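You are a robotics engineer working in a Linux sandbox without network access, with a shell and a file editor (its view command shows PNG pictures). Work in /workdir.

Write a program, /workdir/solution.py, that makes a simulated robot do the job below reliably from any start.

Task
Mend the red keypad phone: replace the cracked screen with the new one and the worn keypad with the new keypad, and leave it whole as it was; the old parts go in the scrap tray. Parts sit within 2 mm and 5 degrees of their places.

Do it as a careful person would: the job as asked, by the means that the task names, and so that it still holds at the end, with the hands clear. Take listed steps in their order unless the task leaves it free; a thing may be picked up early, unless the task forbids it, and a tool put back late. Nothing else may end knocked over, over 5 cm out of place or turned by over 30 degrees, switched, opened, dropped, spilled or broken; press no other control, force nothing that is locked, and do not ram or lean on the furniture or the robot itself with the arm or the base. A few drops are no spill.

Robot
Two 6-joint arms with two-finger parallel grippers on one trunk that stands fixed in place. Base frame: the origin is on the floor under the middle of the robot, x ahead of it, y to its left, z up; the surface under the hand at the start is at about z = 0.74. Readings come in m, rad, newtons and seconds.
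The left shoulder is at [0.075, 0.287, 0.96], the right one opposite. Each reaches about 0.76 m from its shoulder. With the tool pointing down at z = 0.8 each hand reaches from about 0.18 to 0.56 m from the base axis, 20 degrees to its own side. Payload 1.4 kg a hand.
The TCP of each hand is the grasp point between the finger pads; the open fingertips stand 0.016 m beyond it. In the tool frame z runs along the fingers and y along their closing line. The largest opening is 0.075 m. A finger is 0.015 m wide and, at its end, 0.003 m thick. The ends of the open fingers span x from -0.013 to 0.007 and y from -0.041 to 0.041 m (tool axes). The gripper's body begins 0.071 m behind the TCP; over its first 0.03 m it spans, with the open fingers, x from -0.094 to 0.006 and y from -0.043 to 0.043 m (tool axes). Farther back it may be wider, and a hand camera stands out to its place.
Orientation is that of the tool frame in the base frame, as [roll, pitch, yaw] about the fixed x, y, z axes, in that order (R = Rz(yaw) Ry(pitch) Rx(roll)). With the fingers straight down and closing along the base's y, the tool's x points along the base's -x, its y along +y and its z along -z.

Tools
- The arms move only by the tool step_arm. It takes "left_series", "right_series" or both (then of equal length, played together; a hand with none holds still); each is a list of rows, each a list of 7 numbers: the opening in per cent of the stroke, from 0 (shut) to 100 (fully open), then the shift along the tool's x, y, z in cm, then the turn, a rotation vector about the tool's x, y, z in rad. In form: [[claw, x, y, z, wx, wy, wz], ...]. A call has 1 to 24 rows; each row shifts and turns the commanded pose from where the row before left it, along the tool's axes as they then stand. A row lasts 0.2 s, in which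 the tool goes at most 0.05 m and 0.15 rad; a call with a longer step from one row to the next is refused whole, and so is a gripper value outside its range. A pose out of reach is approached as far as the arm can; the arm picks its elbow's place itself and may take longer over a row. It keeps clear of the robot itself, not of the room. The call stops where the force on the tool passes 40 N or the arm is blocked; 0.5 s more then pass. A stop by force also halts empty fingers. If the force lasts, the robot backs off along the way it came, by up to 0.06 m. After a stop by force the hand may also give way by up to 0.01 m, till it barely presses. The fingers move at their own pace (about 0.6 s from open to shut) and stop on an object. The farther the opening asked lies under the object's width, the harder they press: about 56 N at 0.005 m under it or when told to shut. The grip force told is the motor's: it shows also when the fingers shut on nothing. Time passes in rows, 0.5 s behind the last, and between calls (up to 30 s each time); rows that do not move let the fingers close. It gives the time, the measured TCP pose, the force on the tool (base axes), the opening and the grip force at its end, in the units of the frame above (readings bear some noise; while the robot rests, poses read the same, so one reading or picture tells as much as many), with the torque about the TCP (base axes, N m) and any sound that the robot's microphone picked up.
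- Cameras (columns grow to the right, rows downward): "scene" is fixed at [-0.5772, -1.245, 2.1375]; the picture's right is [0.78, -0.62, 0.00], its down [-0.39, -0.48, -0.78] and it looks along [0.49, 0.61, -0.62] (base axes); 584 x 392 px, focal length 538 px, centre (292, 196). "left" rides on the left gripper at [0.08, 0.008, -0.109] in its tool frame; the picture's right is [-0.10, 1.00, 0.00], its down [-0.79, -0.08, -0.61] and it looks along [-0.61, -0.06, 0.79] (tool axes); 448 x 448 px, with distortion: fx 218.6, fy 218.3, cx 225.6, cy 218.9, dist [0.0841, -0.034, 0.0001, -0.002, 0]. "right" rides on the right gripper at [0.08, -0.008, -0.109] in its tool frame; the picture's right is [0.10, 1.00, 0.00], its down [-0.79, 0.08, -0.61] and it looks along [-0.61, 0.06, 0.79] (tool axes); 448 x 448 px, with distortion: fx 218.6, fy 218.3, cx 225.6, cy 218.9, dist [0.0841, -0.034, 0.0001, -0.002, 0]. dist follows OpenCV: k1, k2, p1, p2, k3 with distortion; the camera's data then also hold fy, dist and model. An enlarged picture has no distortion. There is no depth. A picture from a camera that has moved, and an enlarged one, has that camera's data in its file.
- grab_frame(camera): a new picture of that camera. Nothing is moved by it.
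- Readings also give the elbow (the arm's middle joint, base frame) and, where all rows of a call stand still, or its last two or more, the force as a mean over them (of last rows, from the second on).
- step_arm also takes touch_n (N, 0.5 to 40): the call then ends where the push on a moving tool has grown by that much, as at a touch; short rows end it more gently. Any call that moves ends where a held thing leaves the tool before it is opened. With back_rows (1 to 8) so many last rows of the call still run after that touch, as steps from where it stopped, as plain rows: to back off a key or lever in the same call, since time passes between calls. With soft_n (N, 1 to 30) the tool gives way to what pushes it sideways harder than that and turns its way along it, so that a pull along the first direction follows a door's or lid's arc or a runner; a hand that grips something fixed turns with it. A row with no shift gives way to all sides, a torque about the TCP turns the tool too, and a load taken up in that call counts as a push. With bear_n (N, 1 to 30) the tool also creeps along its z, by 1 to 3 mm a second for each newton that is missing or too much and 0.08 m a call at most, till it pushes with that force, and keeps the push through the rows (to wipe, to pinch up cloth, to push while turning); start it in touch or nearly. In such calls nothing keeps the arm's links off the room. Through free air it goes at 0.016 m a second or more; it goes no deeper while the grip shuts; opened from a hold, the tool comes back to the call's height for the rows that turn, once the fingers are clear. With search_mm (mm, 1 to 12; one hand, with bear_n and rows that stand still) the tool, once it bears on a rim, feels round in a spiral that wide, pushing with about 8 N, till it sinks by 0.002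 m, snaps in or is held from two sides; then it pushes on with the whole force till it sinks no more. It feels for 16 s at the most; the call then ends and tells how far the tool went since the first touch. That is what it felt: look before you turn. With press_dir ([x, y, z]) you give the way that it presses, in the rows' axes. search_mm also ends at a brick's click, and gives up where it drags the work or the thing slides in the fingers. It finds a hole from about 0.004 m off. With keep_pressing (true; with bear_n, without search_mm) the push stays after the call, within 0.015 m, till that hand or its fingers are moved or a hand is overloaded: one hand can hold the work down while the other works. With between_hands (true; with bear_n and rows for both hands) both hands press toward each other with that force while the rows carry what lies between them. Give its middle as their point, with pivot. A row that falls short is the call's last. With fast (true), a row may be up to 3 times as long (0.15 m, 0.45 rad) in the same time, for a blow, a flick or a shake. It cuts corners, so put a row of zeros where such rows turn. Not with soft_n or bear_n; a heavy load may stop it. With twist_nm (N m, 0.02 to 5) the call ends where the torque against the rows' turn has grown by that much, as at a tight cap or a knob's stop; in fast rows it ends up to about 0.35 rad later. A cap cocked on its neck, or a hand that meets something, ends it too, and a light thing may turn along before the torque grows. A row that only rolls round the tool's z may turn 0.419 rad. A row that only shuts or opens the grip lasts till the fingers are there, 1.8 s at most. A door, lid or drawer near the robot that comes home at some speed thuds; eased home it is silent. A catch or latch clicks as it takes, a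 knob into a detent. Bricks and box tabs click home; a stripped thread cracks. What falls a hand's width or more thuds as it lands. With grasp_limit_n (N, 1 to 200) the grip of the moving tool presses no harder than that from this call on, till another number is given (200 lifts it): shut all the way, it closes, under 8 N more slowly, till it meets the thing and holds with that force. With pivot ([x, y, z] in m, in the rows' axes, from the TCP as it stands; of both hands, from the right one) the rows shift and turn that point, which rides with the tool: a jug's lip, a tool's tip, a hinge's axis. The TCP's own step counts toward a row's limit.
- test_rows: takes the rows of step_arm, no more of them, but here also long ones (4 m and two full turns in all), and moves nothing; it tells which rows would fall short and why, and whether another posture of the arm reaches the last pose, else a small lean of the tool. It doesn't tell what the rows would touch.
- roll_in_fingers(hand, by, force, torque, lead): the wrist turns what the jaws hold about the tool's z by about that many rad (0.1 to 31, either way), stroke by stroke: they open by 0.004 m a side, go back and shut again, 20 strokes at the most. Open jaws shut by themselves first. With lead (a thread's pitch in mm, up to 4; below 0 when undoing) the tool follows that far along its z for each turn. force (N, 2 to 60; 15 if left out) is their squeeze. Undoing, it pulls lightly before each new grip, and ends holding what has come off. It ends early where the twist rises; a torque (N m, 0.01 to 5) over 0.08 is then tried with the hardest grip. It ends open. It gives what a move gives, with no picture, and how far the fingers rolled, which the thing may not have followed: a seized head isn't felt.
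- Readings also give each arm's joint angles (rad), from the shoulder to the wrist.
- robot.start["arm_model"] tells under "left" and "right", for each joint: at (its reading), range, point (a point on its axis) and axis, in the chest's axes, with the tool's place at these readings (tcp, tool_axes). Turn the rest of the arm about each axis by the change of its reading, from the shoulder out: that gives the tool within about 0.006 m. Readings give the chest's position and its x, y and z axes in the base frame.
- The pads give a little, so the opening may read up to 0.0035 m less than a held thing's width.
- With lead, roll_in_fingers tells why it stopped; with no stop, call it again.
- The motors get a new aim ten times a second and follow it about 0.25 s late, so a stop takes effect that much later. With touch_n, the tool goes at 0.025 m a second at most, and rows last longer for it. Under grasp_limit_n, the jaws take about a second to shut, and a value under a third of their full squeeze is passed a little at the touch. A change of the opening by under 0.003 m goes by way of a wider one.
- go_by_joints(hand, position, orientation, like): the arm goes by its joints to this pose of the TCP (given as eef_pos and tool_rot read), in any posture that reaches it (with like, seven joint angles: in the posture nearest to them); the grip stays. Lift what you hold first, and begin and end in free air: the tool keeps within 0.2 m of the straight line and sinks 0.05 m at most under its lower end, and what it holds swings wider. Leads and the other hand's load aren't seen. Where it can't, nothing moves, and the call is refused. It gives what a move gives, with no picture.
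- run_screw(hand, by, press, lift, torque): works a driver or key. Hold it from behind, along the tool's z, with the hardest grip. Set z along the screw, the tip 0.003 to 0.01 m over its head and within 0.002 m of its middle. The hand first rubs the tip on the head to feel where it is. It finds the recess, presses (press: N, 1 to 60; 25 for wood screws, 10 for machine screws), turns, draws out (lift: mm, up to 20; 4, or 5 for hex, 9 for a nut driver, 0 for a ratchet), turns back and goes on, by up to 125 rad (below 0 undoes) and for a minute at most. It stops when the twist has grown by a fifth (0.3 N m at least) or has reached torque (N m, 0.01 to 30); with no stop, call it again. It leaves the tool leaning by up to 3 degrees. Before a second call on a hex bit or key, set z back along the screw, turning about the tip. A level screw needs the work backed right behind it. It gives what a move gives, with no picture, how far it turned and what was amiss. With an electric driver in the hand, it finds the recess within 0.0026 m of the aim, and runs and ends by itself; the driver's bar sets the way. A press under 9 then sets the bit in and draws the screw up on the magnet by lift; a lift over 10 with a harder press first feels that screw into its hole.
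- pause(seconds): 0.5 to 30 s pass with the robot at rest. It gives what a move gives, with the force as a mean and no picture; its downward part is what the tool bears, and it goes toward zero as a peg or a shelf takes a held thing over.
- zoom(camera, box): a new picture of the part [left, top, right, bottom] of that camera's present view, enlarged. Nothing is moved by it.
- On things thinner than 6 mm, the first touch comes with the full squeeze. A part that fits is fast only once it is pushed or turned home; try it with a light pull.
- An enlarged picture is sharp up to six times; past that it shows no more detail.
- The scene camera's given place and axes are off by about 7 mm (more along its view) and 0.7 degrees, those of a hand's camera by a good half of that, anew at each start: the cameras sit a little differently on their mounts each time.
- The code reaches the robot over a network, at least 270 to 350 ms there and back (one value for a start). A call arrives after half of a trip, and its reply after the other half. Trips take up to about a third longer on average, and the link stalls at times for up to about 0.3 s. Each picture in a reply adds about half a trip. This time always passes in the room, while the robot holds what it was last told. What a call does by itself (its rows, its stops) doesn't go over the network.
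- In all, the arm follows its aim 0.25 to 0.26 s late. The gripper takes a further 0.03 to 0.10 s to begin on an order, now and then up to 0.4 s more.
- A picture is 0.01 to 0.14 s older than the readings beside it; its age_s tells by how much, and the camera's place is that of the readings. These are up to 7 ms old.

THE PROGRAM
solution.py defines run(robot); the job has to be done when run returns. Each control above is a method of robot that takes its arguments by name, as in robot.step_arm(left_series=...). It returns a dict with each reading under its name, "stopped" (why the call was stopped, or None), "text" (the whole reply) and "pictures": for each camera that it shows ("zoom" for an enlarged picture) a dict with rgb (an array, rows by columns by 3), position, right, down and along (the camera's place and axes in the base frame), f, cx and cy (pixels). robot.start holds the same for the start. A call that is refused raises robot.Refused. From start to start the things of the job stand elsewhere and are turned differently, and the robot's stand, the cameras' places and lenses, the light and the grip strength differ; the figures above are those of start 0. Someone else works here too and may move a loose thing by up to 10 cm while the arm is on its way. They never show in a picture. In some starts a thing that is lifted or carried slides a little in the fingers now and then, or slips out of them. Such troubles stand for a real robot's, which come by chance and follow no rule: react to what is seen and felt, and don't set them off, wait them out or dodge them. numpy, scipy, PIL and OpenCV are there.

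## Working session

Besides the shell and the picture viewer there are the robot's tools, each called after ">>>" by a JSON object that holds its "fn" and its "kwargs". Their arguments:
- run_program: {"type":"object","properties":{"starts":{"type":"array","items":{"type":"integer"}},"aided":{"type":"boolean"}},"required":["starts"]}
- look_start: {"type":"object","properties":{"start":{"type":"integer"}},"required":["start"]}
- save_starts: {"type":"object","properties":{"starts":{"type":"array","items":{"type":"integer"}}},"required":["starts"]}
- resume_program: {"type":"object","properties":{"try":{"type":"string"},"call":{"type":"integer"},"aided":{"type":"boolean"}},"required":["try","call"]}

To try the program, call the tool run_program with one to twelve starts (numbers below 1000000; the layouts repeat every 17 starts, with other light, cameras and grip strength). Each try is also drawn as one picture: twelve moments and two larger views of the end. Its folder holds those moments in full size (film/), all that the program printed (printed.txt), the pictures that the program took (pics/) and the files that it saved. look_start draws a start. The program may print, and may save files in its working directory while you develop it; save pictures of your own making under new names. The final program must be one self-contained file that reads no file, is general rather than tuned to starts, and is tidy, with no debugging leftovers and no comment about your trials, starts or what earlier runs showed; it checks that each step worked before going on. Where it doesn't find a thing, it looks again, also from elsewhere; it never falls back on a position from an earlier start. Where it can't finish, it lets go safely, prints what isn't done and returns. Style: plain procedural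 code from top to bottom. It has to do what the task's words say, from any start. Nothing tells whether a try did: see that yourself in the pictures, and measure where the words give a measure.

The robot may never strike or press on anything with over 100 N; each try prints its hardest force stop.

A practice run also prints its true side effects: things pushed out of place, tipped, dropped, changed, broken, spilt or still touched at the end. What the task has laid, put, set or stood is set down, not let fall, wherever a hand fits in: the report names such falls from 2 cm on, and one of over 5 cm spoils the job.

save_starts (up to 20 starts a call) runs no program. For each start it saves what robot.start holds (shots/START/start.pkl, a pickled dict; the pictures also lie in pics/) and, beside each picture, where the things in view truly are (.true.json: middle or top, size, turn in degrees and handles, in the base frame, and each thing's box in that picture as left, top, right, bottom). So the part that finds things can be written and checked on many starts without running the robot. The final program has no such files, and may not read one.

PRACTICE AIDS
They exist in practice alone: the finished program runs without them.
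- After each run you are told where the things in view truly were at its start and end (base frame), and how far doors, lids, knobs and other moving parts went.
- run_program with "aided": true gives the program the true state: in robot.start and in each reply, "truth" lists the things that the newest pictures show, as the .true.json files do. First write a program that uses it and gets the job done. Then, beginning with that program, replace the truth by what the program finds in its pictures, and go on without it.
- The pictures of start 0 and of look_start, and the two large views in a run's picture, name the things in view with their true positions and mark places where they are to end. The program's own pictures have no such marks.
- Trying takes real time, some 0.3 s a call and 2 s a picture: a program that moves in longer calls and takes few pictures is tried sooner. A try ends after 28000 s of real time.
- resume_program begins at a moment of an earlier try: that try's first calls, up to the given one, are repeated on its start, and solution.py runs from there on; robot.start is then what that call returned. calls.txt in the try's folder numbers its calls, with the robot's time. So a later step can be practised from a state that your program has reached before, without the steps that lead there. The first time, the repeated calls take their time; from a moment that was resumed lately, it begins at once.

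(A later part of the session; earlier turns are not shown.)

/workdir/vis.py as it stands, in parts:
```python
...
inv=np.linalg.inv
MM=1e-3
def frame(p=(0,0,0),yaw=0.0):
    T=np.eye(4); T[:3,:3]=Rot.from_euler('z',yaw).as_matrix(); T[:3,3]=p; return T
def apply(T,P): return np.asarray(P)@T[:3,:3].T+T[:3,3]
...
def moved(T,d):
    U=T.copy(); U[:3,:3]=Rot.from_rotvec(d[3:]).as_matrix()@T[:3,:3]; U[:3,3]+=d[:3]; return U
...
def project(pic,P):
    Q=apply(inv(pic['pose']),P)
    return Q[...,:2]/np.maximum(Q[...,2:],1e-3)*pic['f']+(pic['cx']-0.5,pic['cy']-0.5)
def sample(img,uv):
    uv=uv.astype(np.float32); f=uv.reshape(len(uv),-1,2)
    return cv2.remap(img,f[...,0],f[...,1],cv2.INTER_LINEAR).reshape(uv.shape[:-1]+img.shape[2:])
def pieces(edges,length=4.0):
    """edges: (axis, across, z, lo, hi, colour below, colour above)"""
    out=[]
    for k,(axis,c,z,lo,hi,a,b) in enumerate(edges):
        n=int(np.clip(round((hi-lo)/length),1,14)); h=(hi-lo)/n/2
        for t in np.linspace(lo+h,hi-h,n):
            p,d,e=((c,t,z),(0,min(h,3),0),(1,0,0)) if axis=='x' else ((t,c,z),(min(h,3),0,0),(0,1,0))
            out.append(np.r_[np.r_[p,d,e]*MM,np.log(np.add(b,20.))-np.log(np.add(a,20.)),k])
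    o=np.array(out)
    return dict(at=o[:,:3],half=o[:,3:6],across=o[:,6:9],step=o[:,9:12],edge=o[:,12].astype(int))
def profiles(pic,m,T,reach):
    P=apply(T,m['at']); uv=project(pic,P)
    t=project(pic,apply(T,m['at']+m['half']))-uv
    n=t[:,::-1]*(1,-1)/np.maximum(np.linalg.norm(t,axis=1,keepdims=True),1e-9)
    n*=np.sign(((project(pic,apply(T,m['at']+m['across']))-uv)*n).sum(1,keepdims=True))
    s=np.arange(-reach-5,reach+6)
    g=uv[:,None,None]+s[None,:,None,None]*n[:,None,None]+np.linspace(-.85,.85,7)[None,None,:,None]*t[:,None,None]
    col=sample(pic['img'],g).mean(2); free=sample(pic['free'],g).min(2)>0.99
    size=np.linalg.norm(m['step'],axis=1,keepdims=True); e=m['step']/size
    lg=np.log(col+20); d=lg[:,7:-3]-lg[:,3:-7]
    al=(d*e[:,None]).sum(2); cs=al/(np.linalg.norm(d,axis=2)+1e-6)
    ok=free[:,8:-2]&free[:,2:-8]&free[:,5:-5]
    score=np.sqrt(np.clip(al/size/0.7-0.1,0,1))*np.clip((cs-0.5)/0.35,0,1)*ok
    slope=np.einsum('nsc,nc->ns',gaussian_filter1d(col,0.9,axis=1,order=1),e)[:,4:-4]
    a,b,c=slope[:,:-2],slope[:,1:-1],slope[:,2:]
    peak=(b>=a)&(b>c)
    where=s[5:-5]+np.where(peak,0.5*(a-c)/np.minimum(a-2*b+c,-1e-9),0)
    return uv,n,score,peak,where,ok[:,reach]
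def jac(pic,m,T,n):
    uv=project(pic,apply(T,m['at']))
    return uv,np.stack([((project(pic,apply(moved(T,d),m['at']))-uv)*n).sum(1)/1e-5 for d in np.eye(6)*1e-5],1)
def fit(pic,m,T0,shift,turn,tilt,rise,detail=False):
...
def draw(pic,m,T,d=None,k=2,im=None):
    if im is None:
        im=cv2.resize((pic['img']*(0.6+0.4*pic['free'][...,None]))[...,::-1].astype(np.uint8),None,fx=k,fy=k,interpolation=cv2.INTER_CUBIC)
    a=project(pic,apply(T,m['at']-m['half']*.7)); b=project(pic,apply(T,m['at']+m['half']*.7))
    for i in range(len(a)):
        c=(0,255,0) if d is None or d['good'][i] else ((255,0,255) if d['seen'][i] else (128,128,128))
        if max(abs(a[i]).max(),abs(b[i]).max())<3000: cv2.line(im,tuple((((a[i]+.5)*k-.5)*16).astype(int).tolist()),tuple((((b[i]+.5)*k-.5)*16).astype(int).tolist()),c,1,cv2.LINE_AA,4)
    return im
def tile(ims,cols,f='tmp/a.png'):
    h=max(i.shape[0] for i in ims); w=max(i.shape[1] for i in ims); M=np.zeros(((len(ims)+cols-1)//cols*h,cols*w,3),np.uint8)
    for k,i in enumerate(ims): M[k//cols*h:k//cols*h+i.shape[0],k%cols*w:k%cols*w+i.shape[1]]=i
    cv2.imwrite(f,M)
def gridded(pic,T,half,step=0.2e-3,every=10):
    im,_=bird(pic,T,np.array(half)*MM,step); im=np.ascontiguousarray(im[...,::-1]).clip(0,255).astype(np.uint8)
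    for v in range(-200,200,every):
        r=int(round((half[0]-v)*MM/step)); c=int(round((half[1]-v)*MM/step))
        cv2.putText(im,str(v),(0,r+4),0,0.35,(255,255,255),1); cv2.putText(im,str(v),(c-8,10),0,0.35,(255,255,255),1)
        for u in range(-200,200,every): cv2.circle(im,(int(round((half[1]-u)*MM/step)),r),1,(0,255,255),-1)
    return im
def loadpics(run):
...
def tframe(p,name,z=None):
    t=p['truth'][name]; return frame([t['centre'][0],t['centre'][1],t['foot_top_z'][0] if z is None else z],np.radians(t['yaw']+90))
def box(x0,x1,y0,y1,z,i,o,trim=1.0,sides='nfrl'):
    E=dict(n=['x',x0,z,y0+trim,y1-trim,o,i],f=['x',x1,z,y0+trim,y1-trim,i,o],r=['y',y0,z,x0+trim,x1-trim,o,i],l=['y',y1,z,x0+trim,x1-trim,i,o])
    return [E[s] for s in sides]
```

```bash
cd /workdir; python3 - <<'E'
s=open('vis.py').read()
s=s.replace("def pieces(edges,length=4.0):","def pieces(edges,blocks=(),length=4.0):")
s=s.replace("for k,(axis,c,z,lo,hi,a,b) in enumerate(edges):","for k,(axis,c,z,lo,hi,a,b,side) in enumerate(edges):")
s=s.replace("np.log(np.add(a,20.)),k])","np.log(np.add(a,20.)),k,side])").replace("edge=o[:,12].astype(int))","edge=o[:,12].astype(int),side=o[:,13],blocks=np.array(blocks)*MM)")
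s=s.replace("    ok=free[:,8:-2]&free[:,2:-8]&free[:,5:-5]\n","    ok=free[:,8:-2]&free[:,2:-8]&free[:,5:-5]&in_sight(pic,m,T)[:,None]\n")
s=s.replace("def profiles(","""def in_sight(pic,m,T):
    eye=pic['pose'][:3,3]; P=apply(T,m['at'])
    ok=((apply(inv(T),eye)-m['at'])*m['across']).sum(1)*m['side']>=0
    for B,(lo,hi) in [(T,b) for b in m['blocks']]+pic.get('blocks',[]):
        a=apply(inv(B),P); d=apply(inv(B),eye)-a+1e-12
        t0,t1=(lo-a)/d,(hi-a)/d
        ok&=np.maximum(np.minimum(t0,t1).max(1),0)>np.maximum(t0,t1).min(1)
    return ok
def profiles(""")
s=s[:s.index("def box(")]+'''def box(x0,x1,y0,y1,z,i,o,trim=1.0,sides='nfrl',seen=0):
    """seen: 0 always, 1 only from inside (top silhouette), -1 only from outside"""
    E=dict(n=['x',x0,z,y0+trim,y1-trim,o,i,seen],f=['x',x1,z,y0+trim,y1-trim,i,o,-seen],r=['y',y0,z,x0+trim,x1-trim,o,i,seen],l=['y',y1,z,x0+trim,x1-trim,i,o,-seen])
    return [E[s] for s in sides]
'''
open('vis.py','w').write(s)
E
cat > ba.py <<'E'
from vis import *
from scipy.optimize import least_squares
np.set_printoptions(precision=2,suppress=True,linewidth=200)
def groups(pics):
    G=[]
    for p in pics:
        if G and G[-1][0]['read'] is p['read'] and G[-1][0]['hand']==p['hand']: p['pose']=G[-1][0]['pose']; G[-1].append(p)
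        else: G.append([p])
    return G
def adjust(make,P,G,Ts,fixed=(),sigs=(1.5,0.8,0.5,0.3,0.2),blocks=(),sd=2.0,report=True):
    """make(P)->edges; Ts[g] pose per group; sigs in mm"""
    P=dict(P); P0=dict(P); names=[k for k in P if k not in fixed]; Ts=list(Ts)
    def cz(P): return np.array([[e[1],e[2]] for e in make(P)],float)
    D=np.stack([cz({**P,k:P[k]+1})-cz(P) for k in names],-1)
    for sg in sigs:
      for rep in range(3):
        m=pieces(make(P),blocks); N=len(names)+6*len(G); H=np.zeros((N,N)); b=np.zeros(N); stat=[]
        for g,grp in enumerate(G):
            for p in grp:
                T=Ts[g]; px=p['f']/np.linalg.norm(T[:3,3]-p['pose'][:3,3])*MM; sig=max(sg*px,0.6)
                uv,n,score,peak,where,seen=profiles(p,m,T,int(3*sig)+2)
                like=score*peak*np.exp(-0.5*(where/(1.5*sig))**2); i=like.argmax(1); rows=np.arange(len(i)); r=where[rows,i]; w=like[rows,i]/(1+(r/sig)**2)/sig**2
                _,Jp=jac(p,m,T,n)
                jc=((project(p,apply(T,m['at']+m['across']*0.01))-uv)*n).sum(1)*100; jz=((project(p,apply(T,m['at']+[0,0,1e-5]))-uv)*n).sum(1)*100
                A=np.zeros((len(r),N)); A[:,:len(names)]=jc[:,None]*D[m['edge'],0]+jz[:,None]*D[m['edge'],1]; A[:,len(names)+6*g:len(names)+6*g+6]=Jp
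                H+=A.T@(A*w[:,None]); b+=A.T@(w*r)
                c0=sample(p['img'],(uv+n*(r[:,None]-2.5))[:,None])[:,0]; c1=sample(p['img'],(uv+n*(r[:,None]+2.5))[:,None])[:,0]
                stat.append(np.c_[m['edge'],seen,like[rows,i]>0.2,r/px,c0,c1])
        k=len(names); H[:k,:k]+=np.eye(k)/sd**2; b[:k]-=np.array([P[n]-P0[n] for n in names])/sd**2; H[k:,k:]+=np.eye(N-k)*1e3
        d=np.linalg.solve(H,b)
        for j,n in enumerate(names): P[n]+=d[j]
        Ts=[moved(T,d[k+6*g:k+6*g+6]) for g,T in enumerate(Ts)]
    s=np.sqrt(np.diag(inv(H)))
    print(', '.join(f"{n}={P[n]:.2f}({s[j]:.2f})" for j,n in enumerate(names)))
    if report:
        S=np.vstack(stat)
        for j,e in enumerate(make(P)):
            a=S[(S[:,0]==j)&(S[:,1]>0)]; g=a[a[:,2]>0]
            if len(g): print(f"{e[0]} {e[1]:.1f} z{e[2]:.1f} [{e[3]:.0f},{e[4]:.0f}] n{len(a)} ok{len(g)/len(a):.2f} m{g[:,3].mean():.2f} s{g[:,3].std():.2f}",np.median(g[:,4:],0).astype(int))
            else: print(e[:3],'none',len(a))
    return P,Ts
E
cat > t2.py <<'E'
from ba import *
import pickle
MAT=(90,145,172);PL=(66,68,74);YE=(180,145,30);RED=(160,35,42);TAN=(185,165,110);DK=(35,36,40);GL=(70,95,85);WH=(200,200,195)
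def make(P):
    g=type('P',(),P)
    return (box(-g.px,g.px,-g.py,g.py,g.pz,PL,MAT,12,seen=1)+box(-g.j1,-g.j0,-g.jy,g.jy,g.jz,YE,PL,1.5,'frl',1)+box(g.j0,g.j1,-g.jy,g.jy,g.jz,YE,PL,1.5,'frl',1)
     +box(-g.cx,g.cx,-g.cy,g.cy,g.cz,RED,DK,10,'nfrl',-1)+box(g.k0,g.k1,-g.ky,g.ky,g.kz,TAN,(110,25,30),2,seen=1)+box(g.w0,g.w1,-g.wy,g.wy,g.wz,GL,RED,2,seen=-1)
     +box(g.l0,g.l1,-g.ly,g.ly,g.lz,WH,PL,1))
P=dict(px=95,py=60,pz=8,j0=56,j1=66,jy=26,jz=26,cx=56,cy=24,cz=31,k0=-47,k1=-4,ky=17,kz=38,w0=14,w1=44,wy=15,wz=37,l0=76,l1=88,ly=25,lz=8)
BL=[((-55,-23,20),(55,23,30.5))]
m=pieces(make(P),BL)
G=groups([p for r in ('005_start0','005_start2') for p in loadpics(r) if p['tag']=='phone']); Ts=[]
for g in G:
    p=g[0]; T0=tframe(p,'phone vice'); T,q=fit(p,m,T0,0.03,0.1,0.08,0.02); T,q=fit(p,m,T,0.01,0.05,0.08,0.02); Ts.append(T)
P,Ts=adjust(make,P,G,Ts,('cy','cx','wz'),blocks=BL)
pickle.dump((P,Ts),open('tmp/t2.pkl','wb'))
m=pieces(make(P),BL)
tile([draw(G[g][0],m,Ts[g],fit(G[g][0],m,Ts[g],0.001,0.01,0.01,0.001,True)[2],1.5) for g in (0,4,5,13,15,17)],3)
E
python3 t2.py
```

```text
px=96.08(0.12), py=61.37(0.09), pz=7.93(0.11), j0=56.79(0.06), j1=68.79(0.11), jy=26.41(0.06), jz=25.54(0.10), cz=28.65(0.09), k0=-48.18(0.08), k1=-2.93(0.06), ky=18.10(0.03), kz=36.71(0.08), w0=11.94(0.08), w1=44.12(0.10), wy=16.54(0.05), l0=78.46(0.12), l1=89.79(0.13), ly=25.43(0.08), lz=9.54(0.11)
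x -96.1 z7.9 [-49,49] n123 ok1.00 m0.00 s0.10 [ 92 122 138  73  75  81]
x 96.1 z7.9 [-49,49] n357 ok0.89 m-0.00 s0.25 [ 70  71  73  97 131 149]
y -61.4 z7.9 [-84,84] n335 ok0.94 m0.07 s0.24 [ 99 132 150  83  86  89]
y 61.4 z7.9 [-84,84] n331 ok0.83 m0.03 s0.34 [ 58  60  61  83 112 125]
x -56.8 z25.5 [-25,25] n290 ok0.46 m-0.01 s0.24 [152 117  33  40  27  15]
y -26.4 z25.5 [-67,-58] n31 ok0.94 m-0.03 s0.09 [ 70  69  68 190 151  53]
y 26.4 z25.5 [-67,-58] n48 ok0.83 m-0.04 s0.37 [180 140  40  55  54  54]
x 68.8 z25.5 [-25,25] n388 ok0.34 m0.10 s0.28 [169 134  48  64  66  62]
y -26.4 z25.5 [58,67] n38 ok0.53 m-0.19 s0.32 [ 72  72  72 183 130  58]
y 26.4 z25.5 [58,67] n45 ok0.56 m-0.29 s0.36 [145 109  36  57  56  55]
x -56.0 z28.7 [-14,14] n185 ok0.82 m-0.02 s0.15 [ 40  32  17 124  47  34]
x 56.0 z28.7 [-14,14] n14 ok0.50 m-0.30 s0.07 [166  47  48  87  60  31]
y -24.0 z28.7 [-46,46] n252 ok0.89 m-0.08 s0.22 [ 38  36  37 143  45  50]
y 24.0 z28.7 [-46,46] n140 ok0.90 m0.07 s0.20 [71 25 27 18 16 16]
x -48.2 z36.7 [-16,16] n96 ok0.93 m-0.04 s0.12 [130  54  50 175 158 114]
x -2.9 z36.7 [-16,16] n223 ok0.91 m-0.03 s0.27 [160 145 103 121  43  40]
y -18.1 z36.7 [-46,-5] n220 ok0.95 m0.02 s0.18 [131  53  49 174 157 112]
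y 18.1 z36.7 [-46,-5] n273 ok0.96 m0.01 s0.28 [164 147 103 119  46  40]
x 11.9 z37.0 [-15,15] n223 ok0.94 m-0.04 s0.30 [148  45  45  77  81  72]
x 44.1 z37.0 [-15,15] n28 ok1.00 m0.01 s0.10 [ 86  93  81 176  49  52]
y -16.5 z37.0 [14,42] n126 ok0.89 m-0.04 s0.22 [170  49  51  82  89  79]
y 16.5 z37.0 [14,42] n98 ok0.83 m0.03 s0.16 [ 78  83  80 138  46  48]
x 78.5 z9.5 [-24,24] n292 ok0.42 m0.01 s0.20 [ 68  65  50 182 174 162]
x 89.8 z9.5 [-24,24] n304 ok0.88 m0.00 s0.17 [203 190 177  67  71  74]
y -25.4 z9.5 [79,89] n62 ok0.68 m-0.06 s0.41 [ 80  79  80 215 206 190]
y 25.4 z9.5 [79,89] n56 ok0.64 m0.08 s0.45 [181 172 161  66  66  64]
```

View /workdir/tmp/a.png

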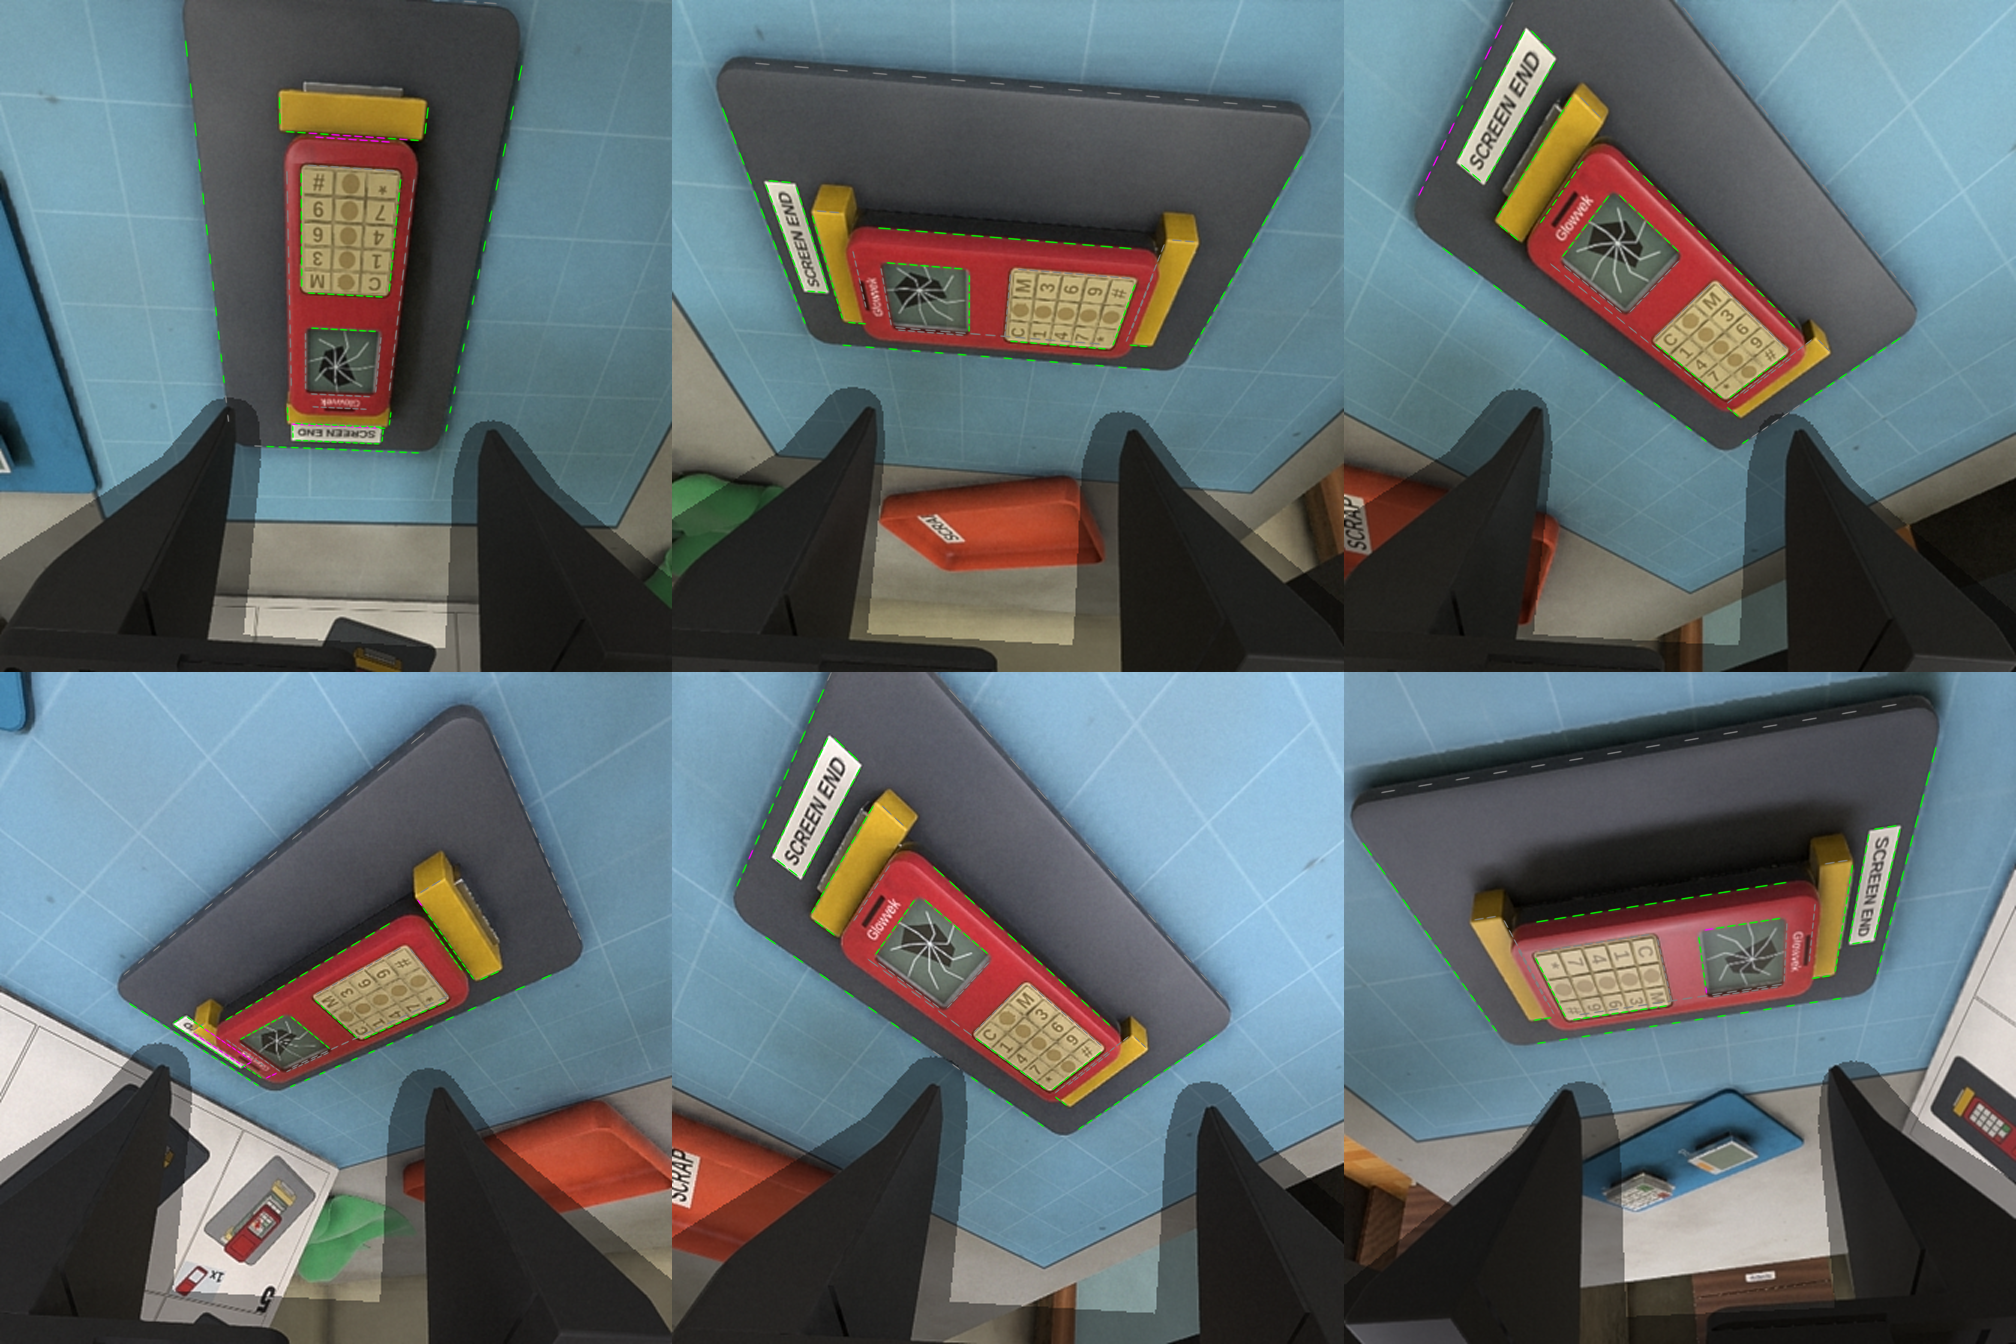

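```bash
cd /workdir; cat > t3.py <<'E'
exec(open('t2.py').read().split("m=pieces")[0])
P,Ts=pickle.load(open('tmp/t2.pkl','rb'))
G=groups([p for r in ('005_start0','005_start2') for p in loadpics(r) if p['tag']=='phone'])
m=pieces(make(P),BL); obs=[]
cams=sorted({(g[0]['run'],g[0]['hand']) for g in G})
for g,grp in enumerate(G):
    for p in grp:
        T,q,d=fit(p,m,Ts[g],0.001,0.01,0.01,0.001,True); k=d['good']
        obs.append((g,p,k,d['uv'][k],d['n'][k],cams.index((p['run'],p['hand']))))
names=[k for k in P if k not in ('py','wz')]
def res(x,use):
    Q={**P,**dict(zip(names,x))}; cz=np.array([[e[1],e[2]] for e in make(Q)])-np.array([[e[1],e[2]] for e in make(P)])
    at=m['at']+m['across']*cz[m['edge'],:1]+np.outer(cz[m['edge'],1],[0,0,MM])
    D=x[len(names):len(names)+6*len(G)].reshape(-1,6)*1e-3; K=x[len(names)+6*len(G):].reshape(4,-1)*use; out=[]
    for g,p,k,uv,n,c in obs:
        X=apply(inv(p['pose'])@moved(Ts[g],D[g]),at[k]); u=X[:,:2]/X[:,2:]; kk=K[c]*1e-3
        u=u*(1+kk[4]*(u**2).sum(1,keepdims=True))*(1+kk[0],1+kk[0]+kk[1])+kk[2:4]
        out.append(((u*p['f']+(p['cx']-.5,p['cy']-.5)-uv)*n).sum(1)-K[c,5]*m['step'][k].mean(1))
    return np.concatenate(out+[x[len(names)+6*len(G):]*0.01])
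for use in ([0,0,0,0,0,0],[0,0,0,0,0,1],[1,0,0,0,0,1],[1,1,1,1,1,1]):
    x=np.r_[[P[n] for n in names],np.zeros(6*len(G)+24)]
    for it in range(4):
        r=res(x,use); Jm=np.stack([(res(x+e*1e-3,use)-r)*1e3 for e in np.eye(len(x))],1); w=1/(1+(r/0.4)**2)
        x-=np.linalg.solve(Jm.T@(Jm*w[:,None])+1e-6*np.eye(len(x)),Jm.T@(w*r))
    print(use,'mad',np.median(abs(r)).round(3),', '.join(f'{n}={v:.2f}' for n,v in zip(names,x))); print(x[-24:].reshape(4,-1)*use)
print(cams)
E
python3 t3.py
```

```text
[0, 0, 0, 0, 0, 0] mad 0.21 px=96.09, pz=7.93, j0=56.69, j1=68.90, jy=26.42, jz=25.51, cx=55.93, cy=24.08, cz=28.70, k0=-48.12, k1=-2.79, ky=18.12, kz=36.65, w0=12.04, w1=44.25, wy=16.59, l0=78.56, l1=89.87, ly=25.54, lz=9.49
[[0. 0. 0. 0. 0. 0.]
 [0. 0. 0. 0. 0. 0.]
 [0. 0. 0. 0. 0. 0.]
 [0. 0. 0. 0. 0. 0.]]
[0, 0, 0, 0, 0, 1] mad 0.204 px=96.08, pz=7.94, j0=56.67, j1=68.88, jy=26.41, jz=25.48, cx=55.91, cy=24.07, cz=28.70, k0=-48.08, k1=-2.80, ky=18.09, kz=36.60, w0=12.03, w1=44.25, wy=16.60, l0=78.58, l1=89.81, ly=25.45, lz=9.46
[[0.     0.     0.     0.     0.     0.2177]
 [0.     0.     0.     0.     0.     0.0867]
 [0.     0.     0.     0.     0.     0.0643]
 [0.     0.     0.     0.     0.     0.0469]]
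[1, 0, 0, 0, 0, 1] mad 0.203 px=96.07, pz=7.93, j0=56.64, j1=68.86, jy=26.40, jz=25.47, cx=55.89, cy=24.08, cz=28.70, k0=-48.06, k1=-2.78, ky=18.09, kz=36.58, w0=12.03, w1=44.26, wy=16.61, l0=78.56, l1=89.77, ly=25.45, lz=9.46
[[ 2.8978  0.      0.      0.      0.      0.2392]
 [-2.8591  0.      0.      0.      0.      0.0855]
 [ 3.5941  0.      0.      0.      0.      0.0861]
 [-5.3768  0.      0.      0.      0.      0.0433]]
[1, 1, 1, 1, 1, 1] mad 0.198 px=96.24, pz=7.41, j0=56.77, j1=69.00, jy=26.41, jz=25.30, cx=56.02, cy=24.19, cz=28.59, k0=-48.23, k1=-2.86, ky=18.07, kz=36.63, w0=12.05, w1=44.37, wy=16.63, l0=78.74, l1=89.92, ly=25.46, lz=8.96
[[  8.8906 -15.837   -0.856   15.7749   1.8356   0.2558]
 [ -0.071  -12.2089   0.4838  -5.8204  17.4855   0.0934]
 [  0.3313 -17.01    -4.9119  -0.3446   4.8697   0.0833]
 [  3.4743 -13.1916  -4.6075  11.8352  10.8207   0.0492]]
[('005_start0', 'left'), ('005_start0', 'right'), ('005_start2', 'left'), ('005_start2', 'right')]
```

```bash
cd /workdir; cat > t4.py <<'E'
from ba import *
import pickle
np.set_printoptions(precision=4)
def ecc(a,b):
    W=np.eye(2,3,dtype=np.float32); g=lambda x:cv2.cvtColor(x,cv2.COLOR_RGB2GRAY)
    _,W=cv2.findTransformECC(g(a),g(b),W,cv2.MOTION_AFFINE,(3,100,1e-6),None,5); return W[:,:2].ravel(),W@[224,224,1]-224
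G=groups([p for r in ('005_start0',) for p in loadpics(r) if p['tag']=='phone'])
U=np.stack(np.meshgrid(np.arange(448),np.arange(448)),-1).astype(float)
for a,b in G[::2]:
    x=(U+.5-(b['cx'],b['cy']))/b['f']; w=sample(a['img'],x*a['f']+(a['cx'],a['cy'])-.5)
    print(a['f'],b['f'],*ecc(w,b['img']))
L=pickle.load(open('runs/003_start0/log.pkl','rb'))
a=L[4][2]['pictures']['right']; b=L[5][2]['pictures']['zoom']
x=(U+.5-(b['cx'],b['cy']))/b['f']
uv=cv2.projectPoints(np.c_[x.reshape(-1,2),np.ones(448*448)],np.zeros(3),np.zeros(3),np.array([[a['f'],0,a['cx']-.5],[0,a['fy'],a['cy']-.5],[0,0,1]]),np.array(a['dist']))[0].reshape(448,448,2)
print(*ecc(sample(a['rgb'].astype(np.float32),uv),b['rgb'].astype(np.float32)))
P,Ts=pickle.load(open('tmp/t2.pkl','rb'))
tile([gridded(G[i][0],Ts[i]@frame([0,0,z*MM]),(150,130),0.4e-3,50) for i,z in ((0,0),(5,0),(4,0))],3)
E
python3 t4.py
```

```text
339.5 662.5 [ 0.9978 -0.0011  0.0031  0.9971] [0.4471 1.3693]
338.6 662.5 [ 0.9995 -0.0004 -0.0001  1.001 ] [ 0.1313 -0.7859]
339.3 661.4 [0.9983 0.0019 0.0013 0.9966] [-0.6575  0.4145]
339.3 662.1 [0.9988 0.0013 0.0002 0.9989] [-0.2574 -0.1469]
338.6 662.5 [0.9984 0.0008 0.0011 0.999 ] [-0.4722 -0.108 ]
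[0.9998 0.0005 0.0011 1.0006] [-0.0276 -0.022 ]
```

View /workdir/tmp/a.png

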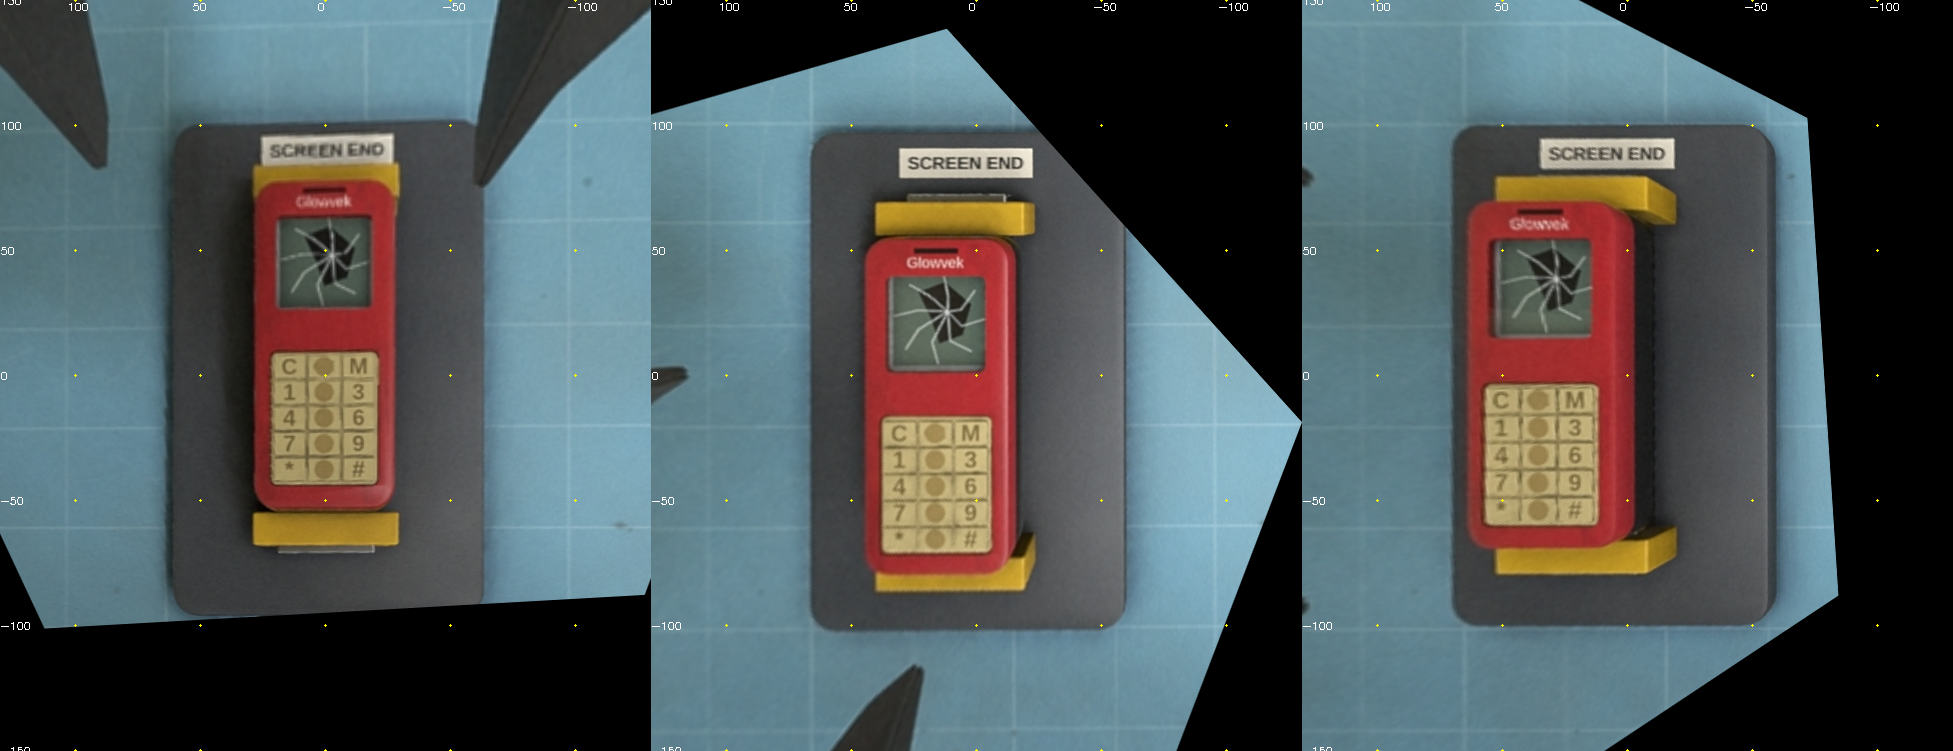

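```bash
cd /workdir; sed -i 's/^P,Ts=adjust(make,P,G,Ts.*/Ts=[T for g,T in zip(G,Ts) for p in g]; G=[[p] for g in G for p in g]\nP,Ts=adjust(make,P,G,Ts,("px","wz"),blocks=BL,report=False,sigs=(1.5,0.8,0.8,0.5,0.5,0.3,0.3,0.2))/; $d' t2.py; python3 t2.py; sed -i 's/^m=pieces(make(P),BL); obs=\[\]/G=[[p] for g in G for p in g]; m=pieces(make(P),BL); obs=[]/; s/(.py.,.wz.)/("px","wz")/' t3.py; python3 t3.py
```

```text
py=60.00(0.06), pz=8.79(0.09), j0=56.35(0.08), j1=68.43(0.07), jy=26.08(0.05), jz=25.55(0.08), cx=55.66(0.07), cy=23.95(0.05), cz=28.81(0.08), k0=-47.78(0.07), k1=-2.86(0.06), ky=17.91(0.03), kz=36.62(0.07), w0=11.84(0.07), w1=44.01(0.08), wy=16.49(0.06), l0=77.85(0.07), l1=89.03(0.08), ly=25.14(0.05), lz=10.05(0.10)
[0, 0, 0, 0, 0, 0] mad 0.084 py=59.97, pz=8.80, j0=56.37, j1=68.46, jy=26.08, jz=25.56, cx=55.65, cy=23.93, cz=28.79, k0=-47.76, k1=-2.85, ky=17.92, kz=36.61, w0=11.85, w1=44.05, wy=16.47, l0=77.86, l1=89.00, ly=25.14, lz=10.09
[[0. 0. 0. 0. 0. 0.]
 [0. 0. 0. 0. 0. 0.]
 [0. 0. 0. 0. 0. 0.]
 [0. 0. 0. 0. 0. 0.]]
[0, 0, 0, 0, 0, 1] mad 0.08 py=59.96, pz=8.78, j0=56.37, j1=68.48, jy=26.08, jz=25.54, cx=55.67, cy=23.96, cz=28.78, k0=-47.80, k1=-2.83, ky=17.93, kz=36.60, w0=11.85, w1=44.07, wy=16.50, l0=77.85, l1=89.04, ly=25.18, lz=10.08
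[[ 0.      0.      0.      0.      0.      0.0852]
 [ 0.      0.      0.      0.      0.     -0.0288]
 [ 0.      0.      0.      0.      0.     -0.0549]
 [ 0.      0.      0.      0.      0.     -0.0968]]
[1, 0, 0, 0, 0, 1] mad 0.078 py=60.04, pz=8.77, j0=56.34, j1=68.45, jy=26.08, jz=25.57, cx=55.64, cy=23.99, cz=28.83, k0=-47.79, k1=-2.82, ky=17.95, kz=36.58, w0=11.84, w1=44.06, wy=16.50, l0=77.83, l1=89.00, ly=25.19, lz=10.10
[[-3.365   0.      0.      0.      0.      0.0908]
 [-7.0453  0.      0.      0.      0.     -0.0272]
 [ 1.2143  0.      0.      0.      0.     -0.034 ]
 [-5.4547  0.      0.      0.      0.     -0.0892]]
[1, 1, 1, 1, 1, 1] mad 0.079 py=60.02, pz=8.56, j0=56.33, j1=68.43, jy=26.05, jz=25.51, cx=55.63, cy=23.97, cz=28.78, k0=-47.80, k1=-2.85, ky=17.92, kz=36.61, w0=11.83, w1=44.04, wy=16.48, l0=77.83, l1=88.98, ly=25.18, lz=9.92
[[-1.5036 -6.6331 -2.0963 12.4111 -4.1293  0.0787]
 [-6.0071 -3.2895 -1.6011 -3.5523  5.3957 -0.0367]
 [-2.0609 -6.4492 -1.168  -4.6221  3.1754 -0.0131]
 [-1.6316 -7.2806 -1.4475 12.1514  0.3084 -0.0743]]
[('005_start0', 'left'), ('005_start0', 'right'), ('005_start2', 'left'), ('005_start2', 'right')]
```

```bash
cd /workdir
cat > t5.py <<'E'
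from ba import *
import pickle
BL=(45,120,165);TAB=(165,163,155);WH=(215,215,210);GL=(115,138,120);OR=(250,160,25);RK=(190,50,45);GK=(70,155,75);SI=(195,198,203)
def make(P):
    g=type('P',(),P)
    return (box(-g.px,g.px,-g.py,g.py,g.pz,BL,TAB,12,seen=1)
     +box(g.kc-g.fx,g.kc+g.fx,-g.fy,g.fy,g.fz,WH,BL,2,'nrl',1)+box(g.kc-g.fx,g.kc+g.fx,-g.fy,g.fy,g.fz0,WH,BL,2,'nrl',-1)+box(g.kc-g.kx,g.kc+g.kx,-g.ky,g.ky,g.kz,WH,BL,2,'f',1)
     +box(g.r0,g.r1,-g.ry1,-g.ry0,g.rz,RK,WH,1,'nrl')+box(g.r0,g.r1,g.ry0,g.ry1,g.rz,GK,WH,1,'nrl')
     +box(g.sc-g.sx,g.sc+g.sx,-g.sy,g.sy,g.sz,SI,BL,1.5)+box(g.g0,g.g1,-g.gy,g.gy,g.gz,GL,SI,1)+box(g.o0,g.o1,-g.oy,g.oy,g.oz,OR,SI,1,'frl'))
P=dict(px=95,py=55,pz=5,kc=-40,fx=24.5,fy=20,fz=14.5,fz0=13,kx=22.3,ky=17.8,kz=20.5,r0=-26.5,r1=-18.5,ry0=6.2,ry1=17,rz=21.3,sc=48,sx=21,sy=18,sz=17.6,g0=36,g1=66,gy=15.5,gz=18,o0=27.5,o1=34,oy=9,oz=18)
if __name__=='__main__':
    m=pieces(make(P)); G=[];Ts=[]
    for g in groups([p for r in ('005_start0','005_start2') for p in loadpics(r) if p['tag'] in('new keypad','new screen')]):
        p=g[0]; T0=tframe(p,'spares board'); T,q=fit(p,m,T0,0.02,0.1,0.08,0.02); T,q=fit(p,m,T,0.005,0.05,0.08,0.02)
        for p in g: G.append([p]); Ts.append(T)
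    P,Ts=adjust(make,P,G,Ts,("px","gz","ky","r1","o0"),sigs=(1.5,0.8,0.8,0.5,0.5,0.3,0.3,0.2))
    m=pieces(make(P))
    tile([draw(G[g][0],m,Ts[g],fit(G[g][0],m,Ts[g],0.001,0.01,0.01,0.001,True)[2],1.5) for g in (1,5,11)],3)
E
python3 t5.py
```

```text
py=55.02(0.10), pz=4.14(0.12), kc=-39.76(1.16), fx=24.36(1.16), fy=19.46(0.05), fz=18.44(0.11), fz0=12.02(0.14), kx=22.40(1.16), kz=20.09(0.13), r0=-26.44(0.21), ry0=6.25(0.06), ry1=16.92(0.07), rz=20.73(0.12), sc=47.87(0.16), sx=20.97(0.04), sy=17.88(0.04), sz=17.90(0.04), g0=35.57(0.18), g1=66.44(0.15), gy=15.48(0.03), o1=33.50(0.18), oy=8.78(0.04), oz=17.99(0.08)
x -95.0 z4.1 [-43,43] n7 ok1.00 m0.00 s0.06 [158 156 156  74 140 183]
x 95.0 z4.1 [-43,43] n322 ok0.96 m-0.01 s0.15 [ 58 107 134 133 130 121]
y -55.0 z4.1 [-83,83] n176 ok1.00 m0.03 s0.20 [156 154 145  75 138 174]
y 55.0 z4.1 [-83,83] n159 ok0.97 m0.03 s0.18 [ 57 108 137 105 135 145]
x -64.1 z18.4 [-17,17] n45 ok1.00 m0.01 s0.15 [ 71 116 151 226 223 216]
y -19.5 z18.4 [-62,-17] n120 ok0.98 m-0.04 s0.15 [ 64 110 139 227 221 212]
y 19.5 z18.4 [-62,-17] n181 ok0.98 m-0.10 s0.29 [196 191 187  50  88 112]
x -64.1 z12.0 [-17,17] n153 ok1.00 m-0.02 s0.07 [ 48  76  96 210 210 208]
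y -19.5 z12.0 [-62,-17] n132 ok1.00 m-0.02 s0.08 [ 45  75  95 210 207 204]
y 19.5 z12.0 [-62,-17] n66 ok1.00 m0.02 s0.13 [110 110 103  16  28  34]
x -17.4 z20.1 [-16,16] n184 ok0.95 m0.03 s0.23 [187 169 157  50  88 106]
x -26.4 z20.7 [-16,-7] n47 ok1.00 m-0.03 s0.26 [203 196 189 169  70  60]
y -16.9 z20.7 [-25,-20] n24 ok0.92 m0.18 s0.32 [213 209 201 198  75  65]
y -6.2 z20.7 [-25,-20] n24 ok0.92 m0.11 s0.30 [186  74  63 210 205 193]
x -26.4 z20.7 [7,16] n48 ok1.00 m-0.08 s0.24 [183 179 167  84 137  83]
y 6.2 z20.7 [-25,-20] n24 ok0.83 m0.22 s0.31 [187 182 176  85 149  84]
y 16.9 z20.7 [-25,-20] n23 ok0.61 m0.08 s0.24 [ 82 146  82 115 124 122]
x 26.9 z17.9 [-16,16] n212 ok0.98 m-0.04 s0.16 [ 72 100 119 194 169 156]
x 68.8 z17.9 [-16,16] n203 ok0.92 m0.05 s0.10 [162 164 159  51  92 116]
y -17.9 z17.9 [28,67] n260 ok1.00 m-0.02 s0.08 [ 62 106 136 188 191 186]
y 17.9 z17.9 [28,67] n238 ok1.00 m0.02 s0.10 [171 170 164  44  78  96]
x 35.6 z18.0 [-14,14] n178 ok0.98 m0.06 s0.12 [191 180 169 104 117 103]
x 66.4 z18.0 [-14,14] n178 ok0.90 m-0.10 s0.16 [105 117 105 159 160 163]
y -15.5 z18.0 [37,65] n180 ok1.00 m0.05 s0.09 [182 187 188 109 122 109]
y 15.5 z18.0 [37,65] n167 ok1.00 m-0.04 s0.09 [ 99 109  96 167 166 164]
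x 33.5 z18.0 [-8,8] n102 ok0.97 m-0.06 s0.12 [207 138  33 181 181 175]
y -8.8 z18.0 [28,33] n28 ok1.00 m0.06 s0.11 [195 193 189 214 143  38]
y 8.8 z18.0 [28,33] n25 ok1.00 m0.01 s0.08 [200 132  34 182 179 177]
```

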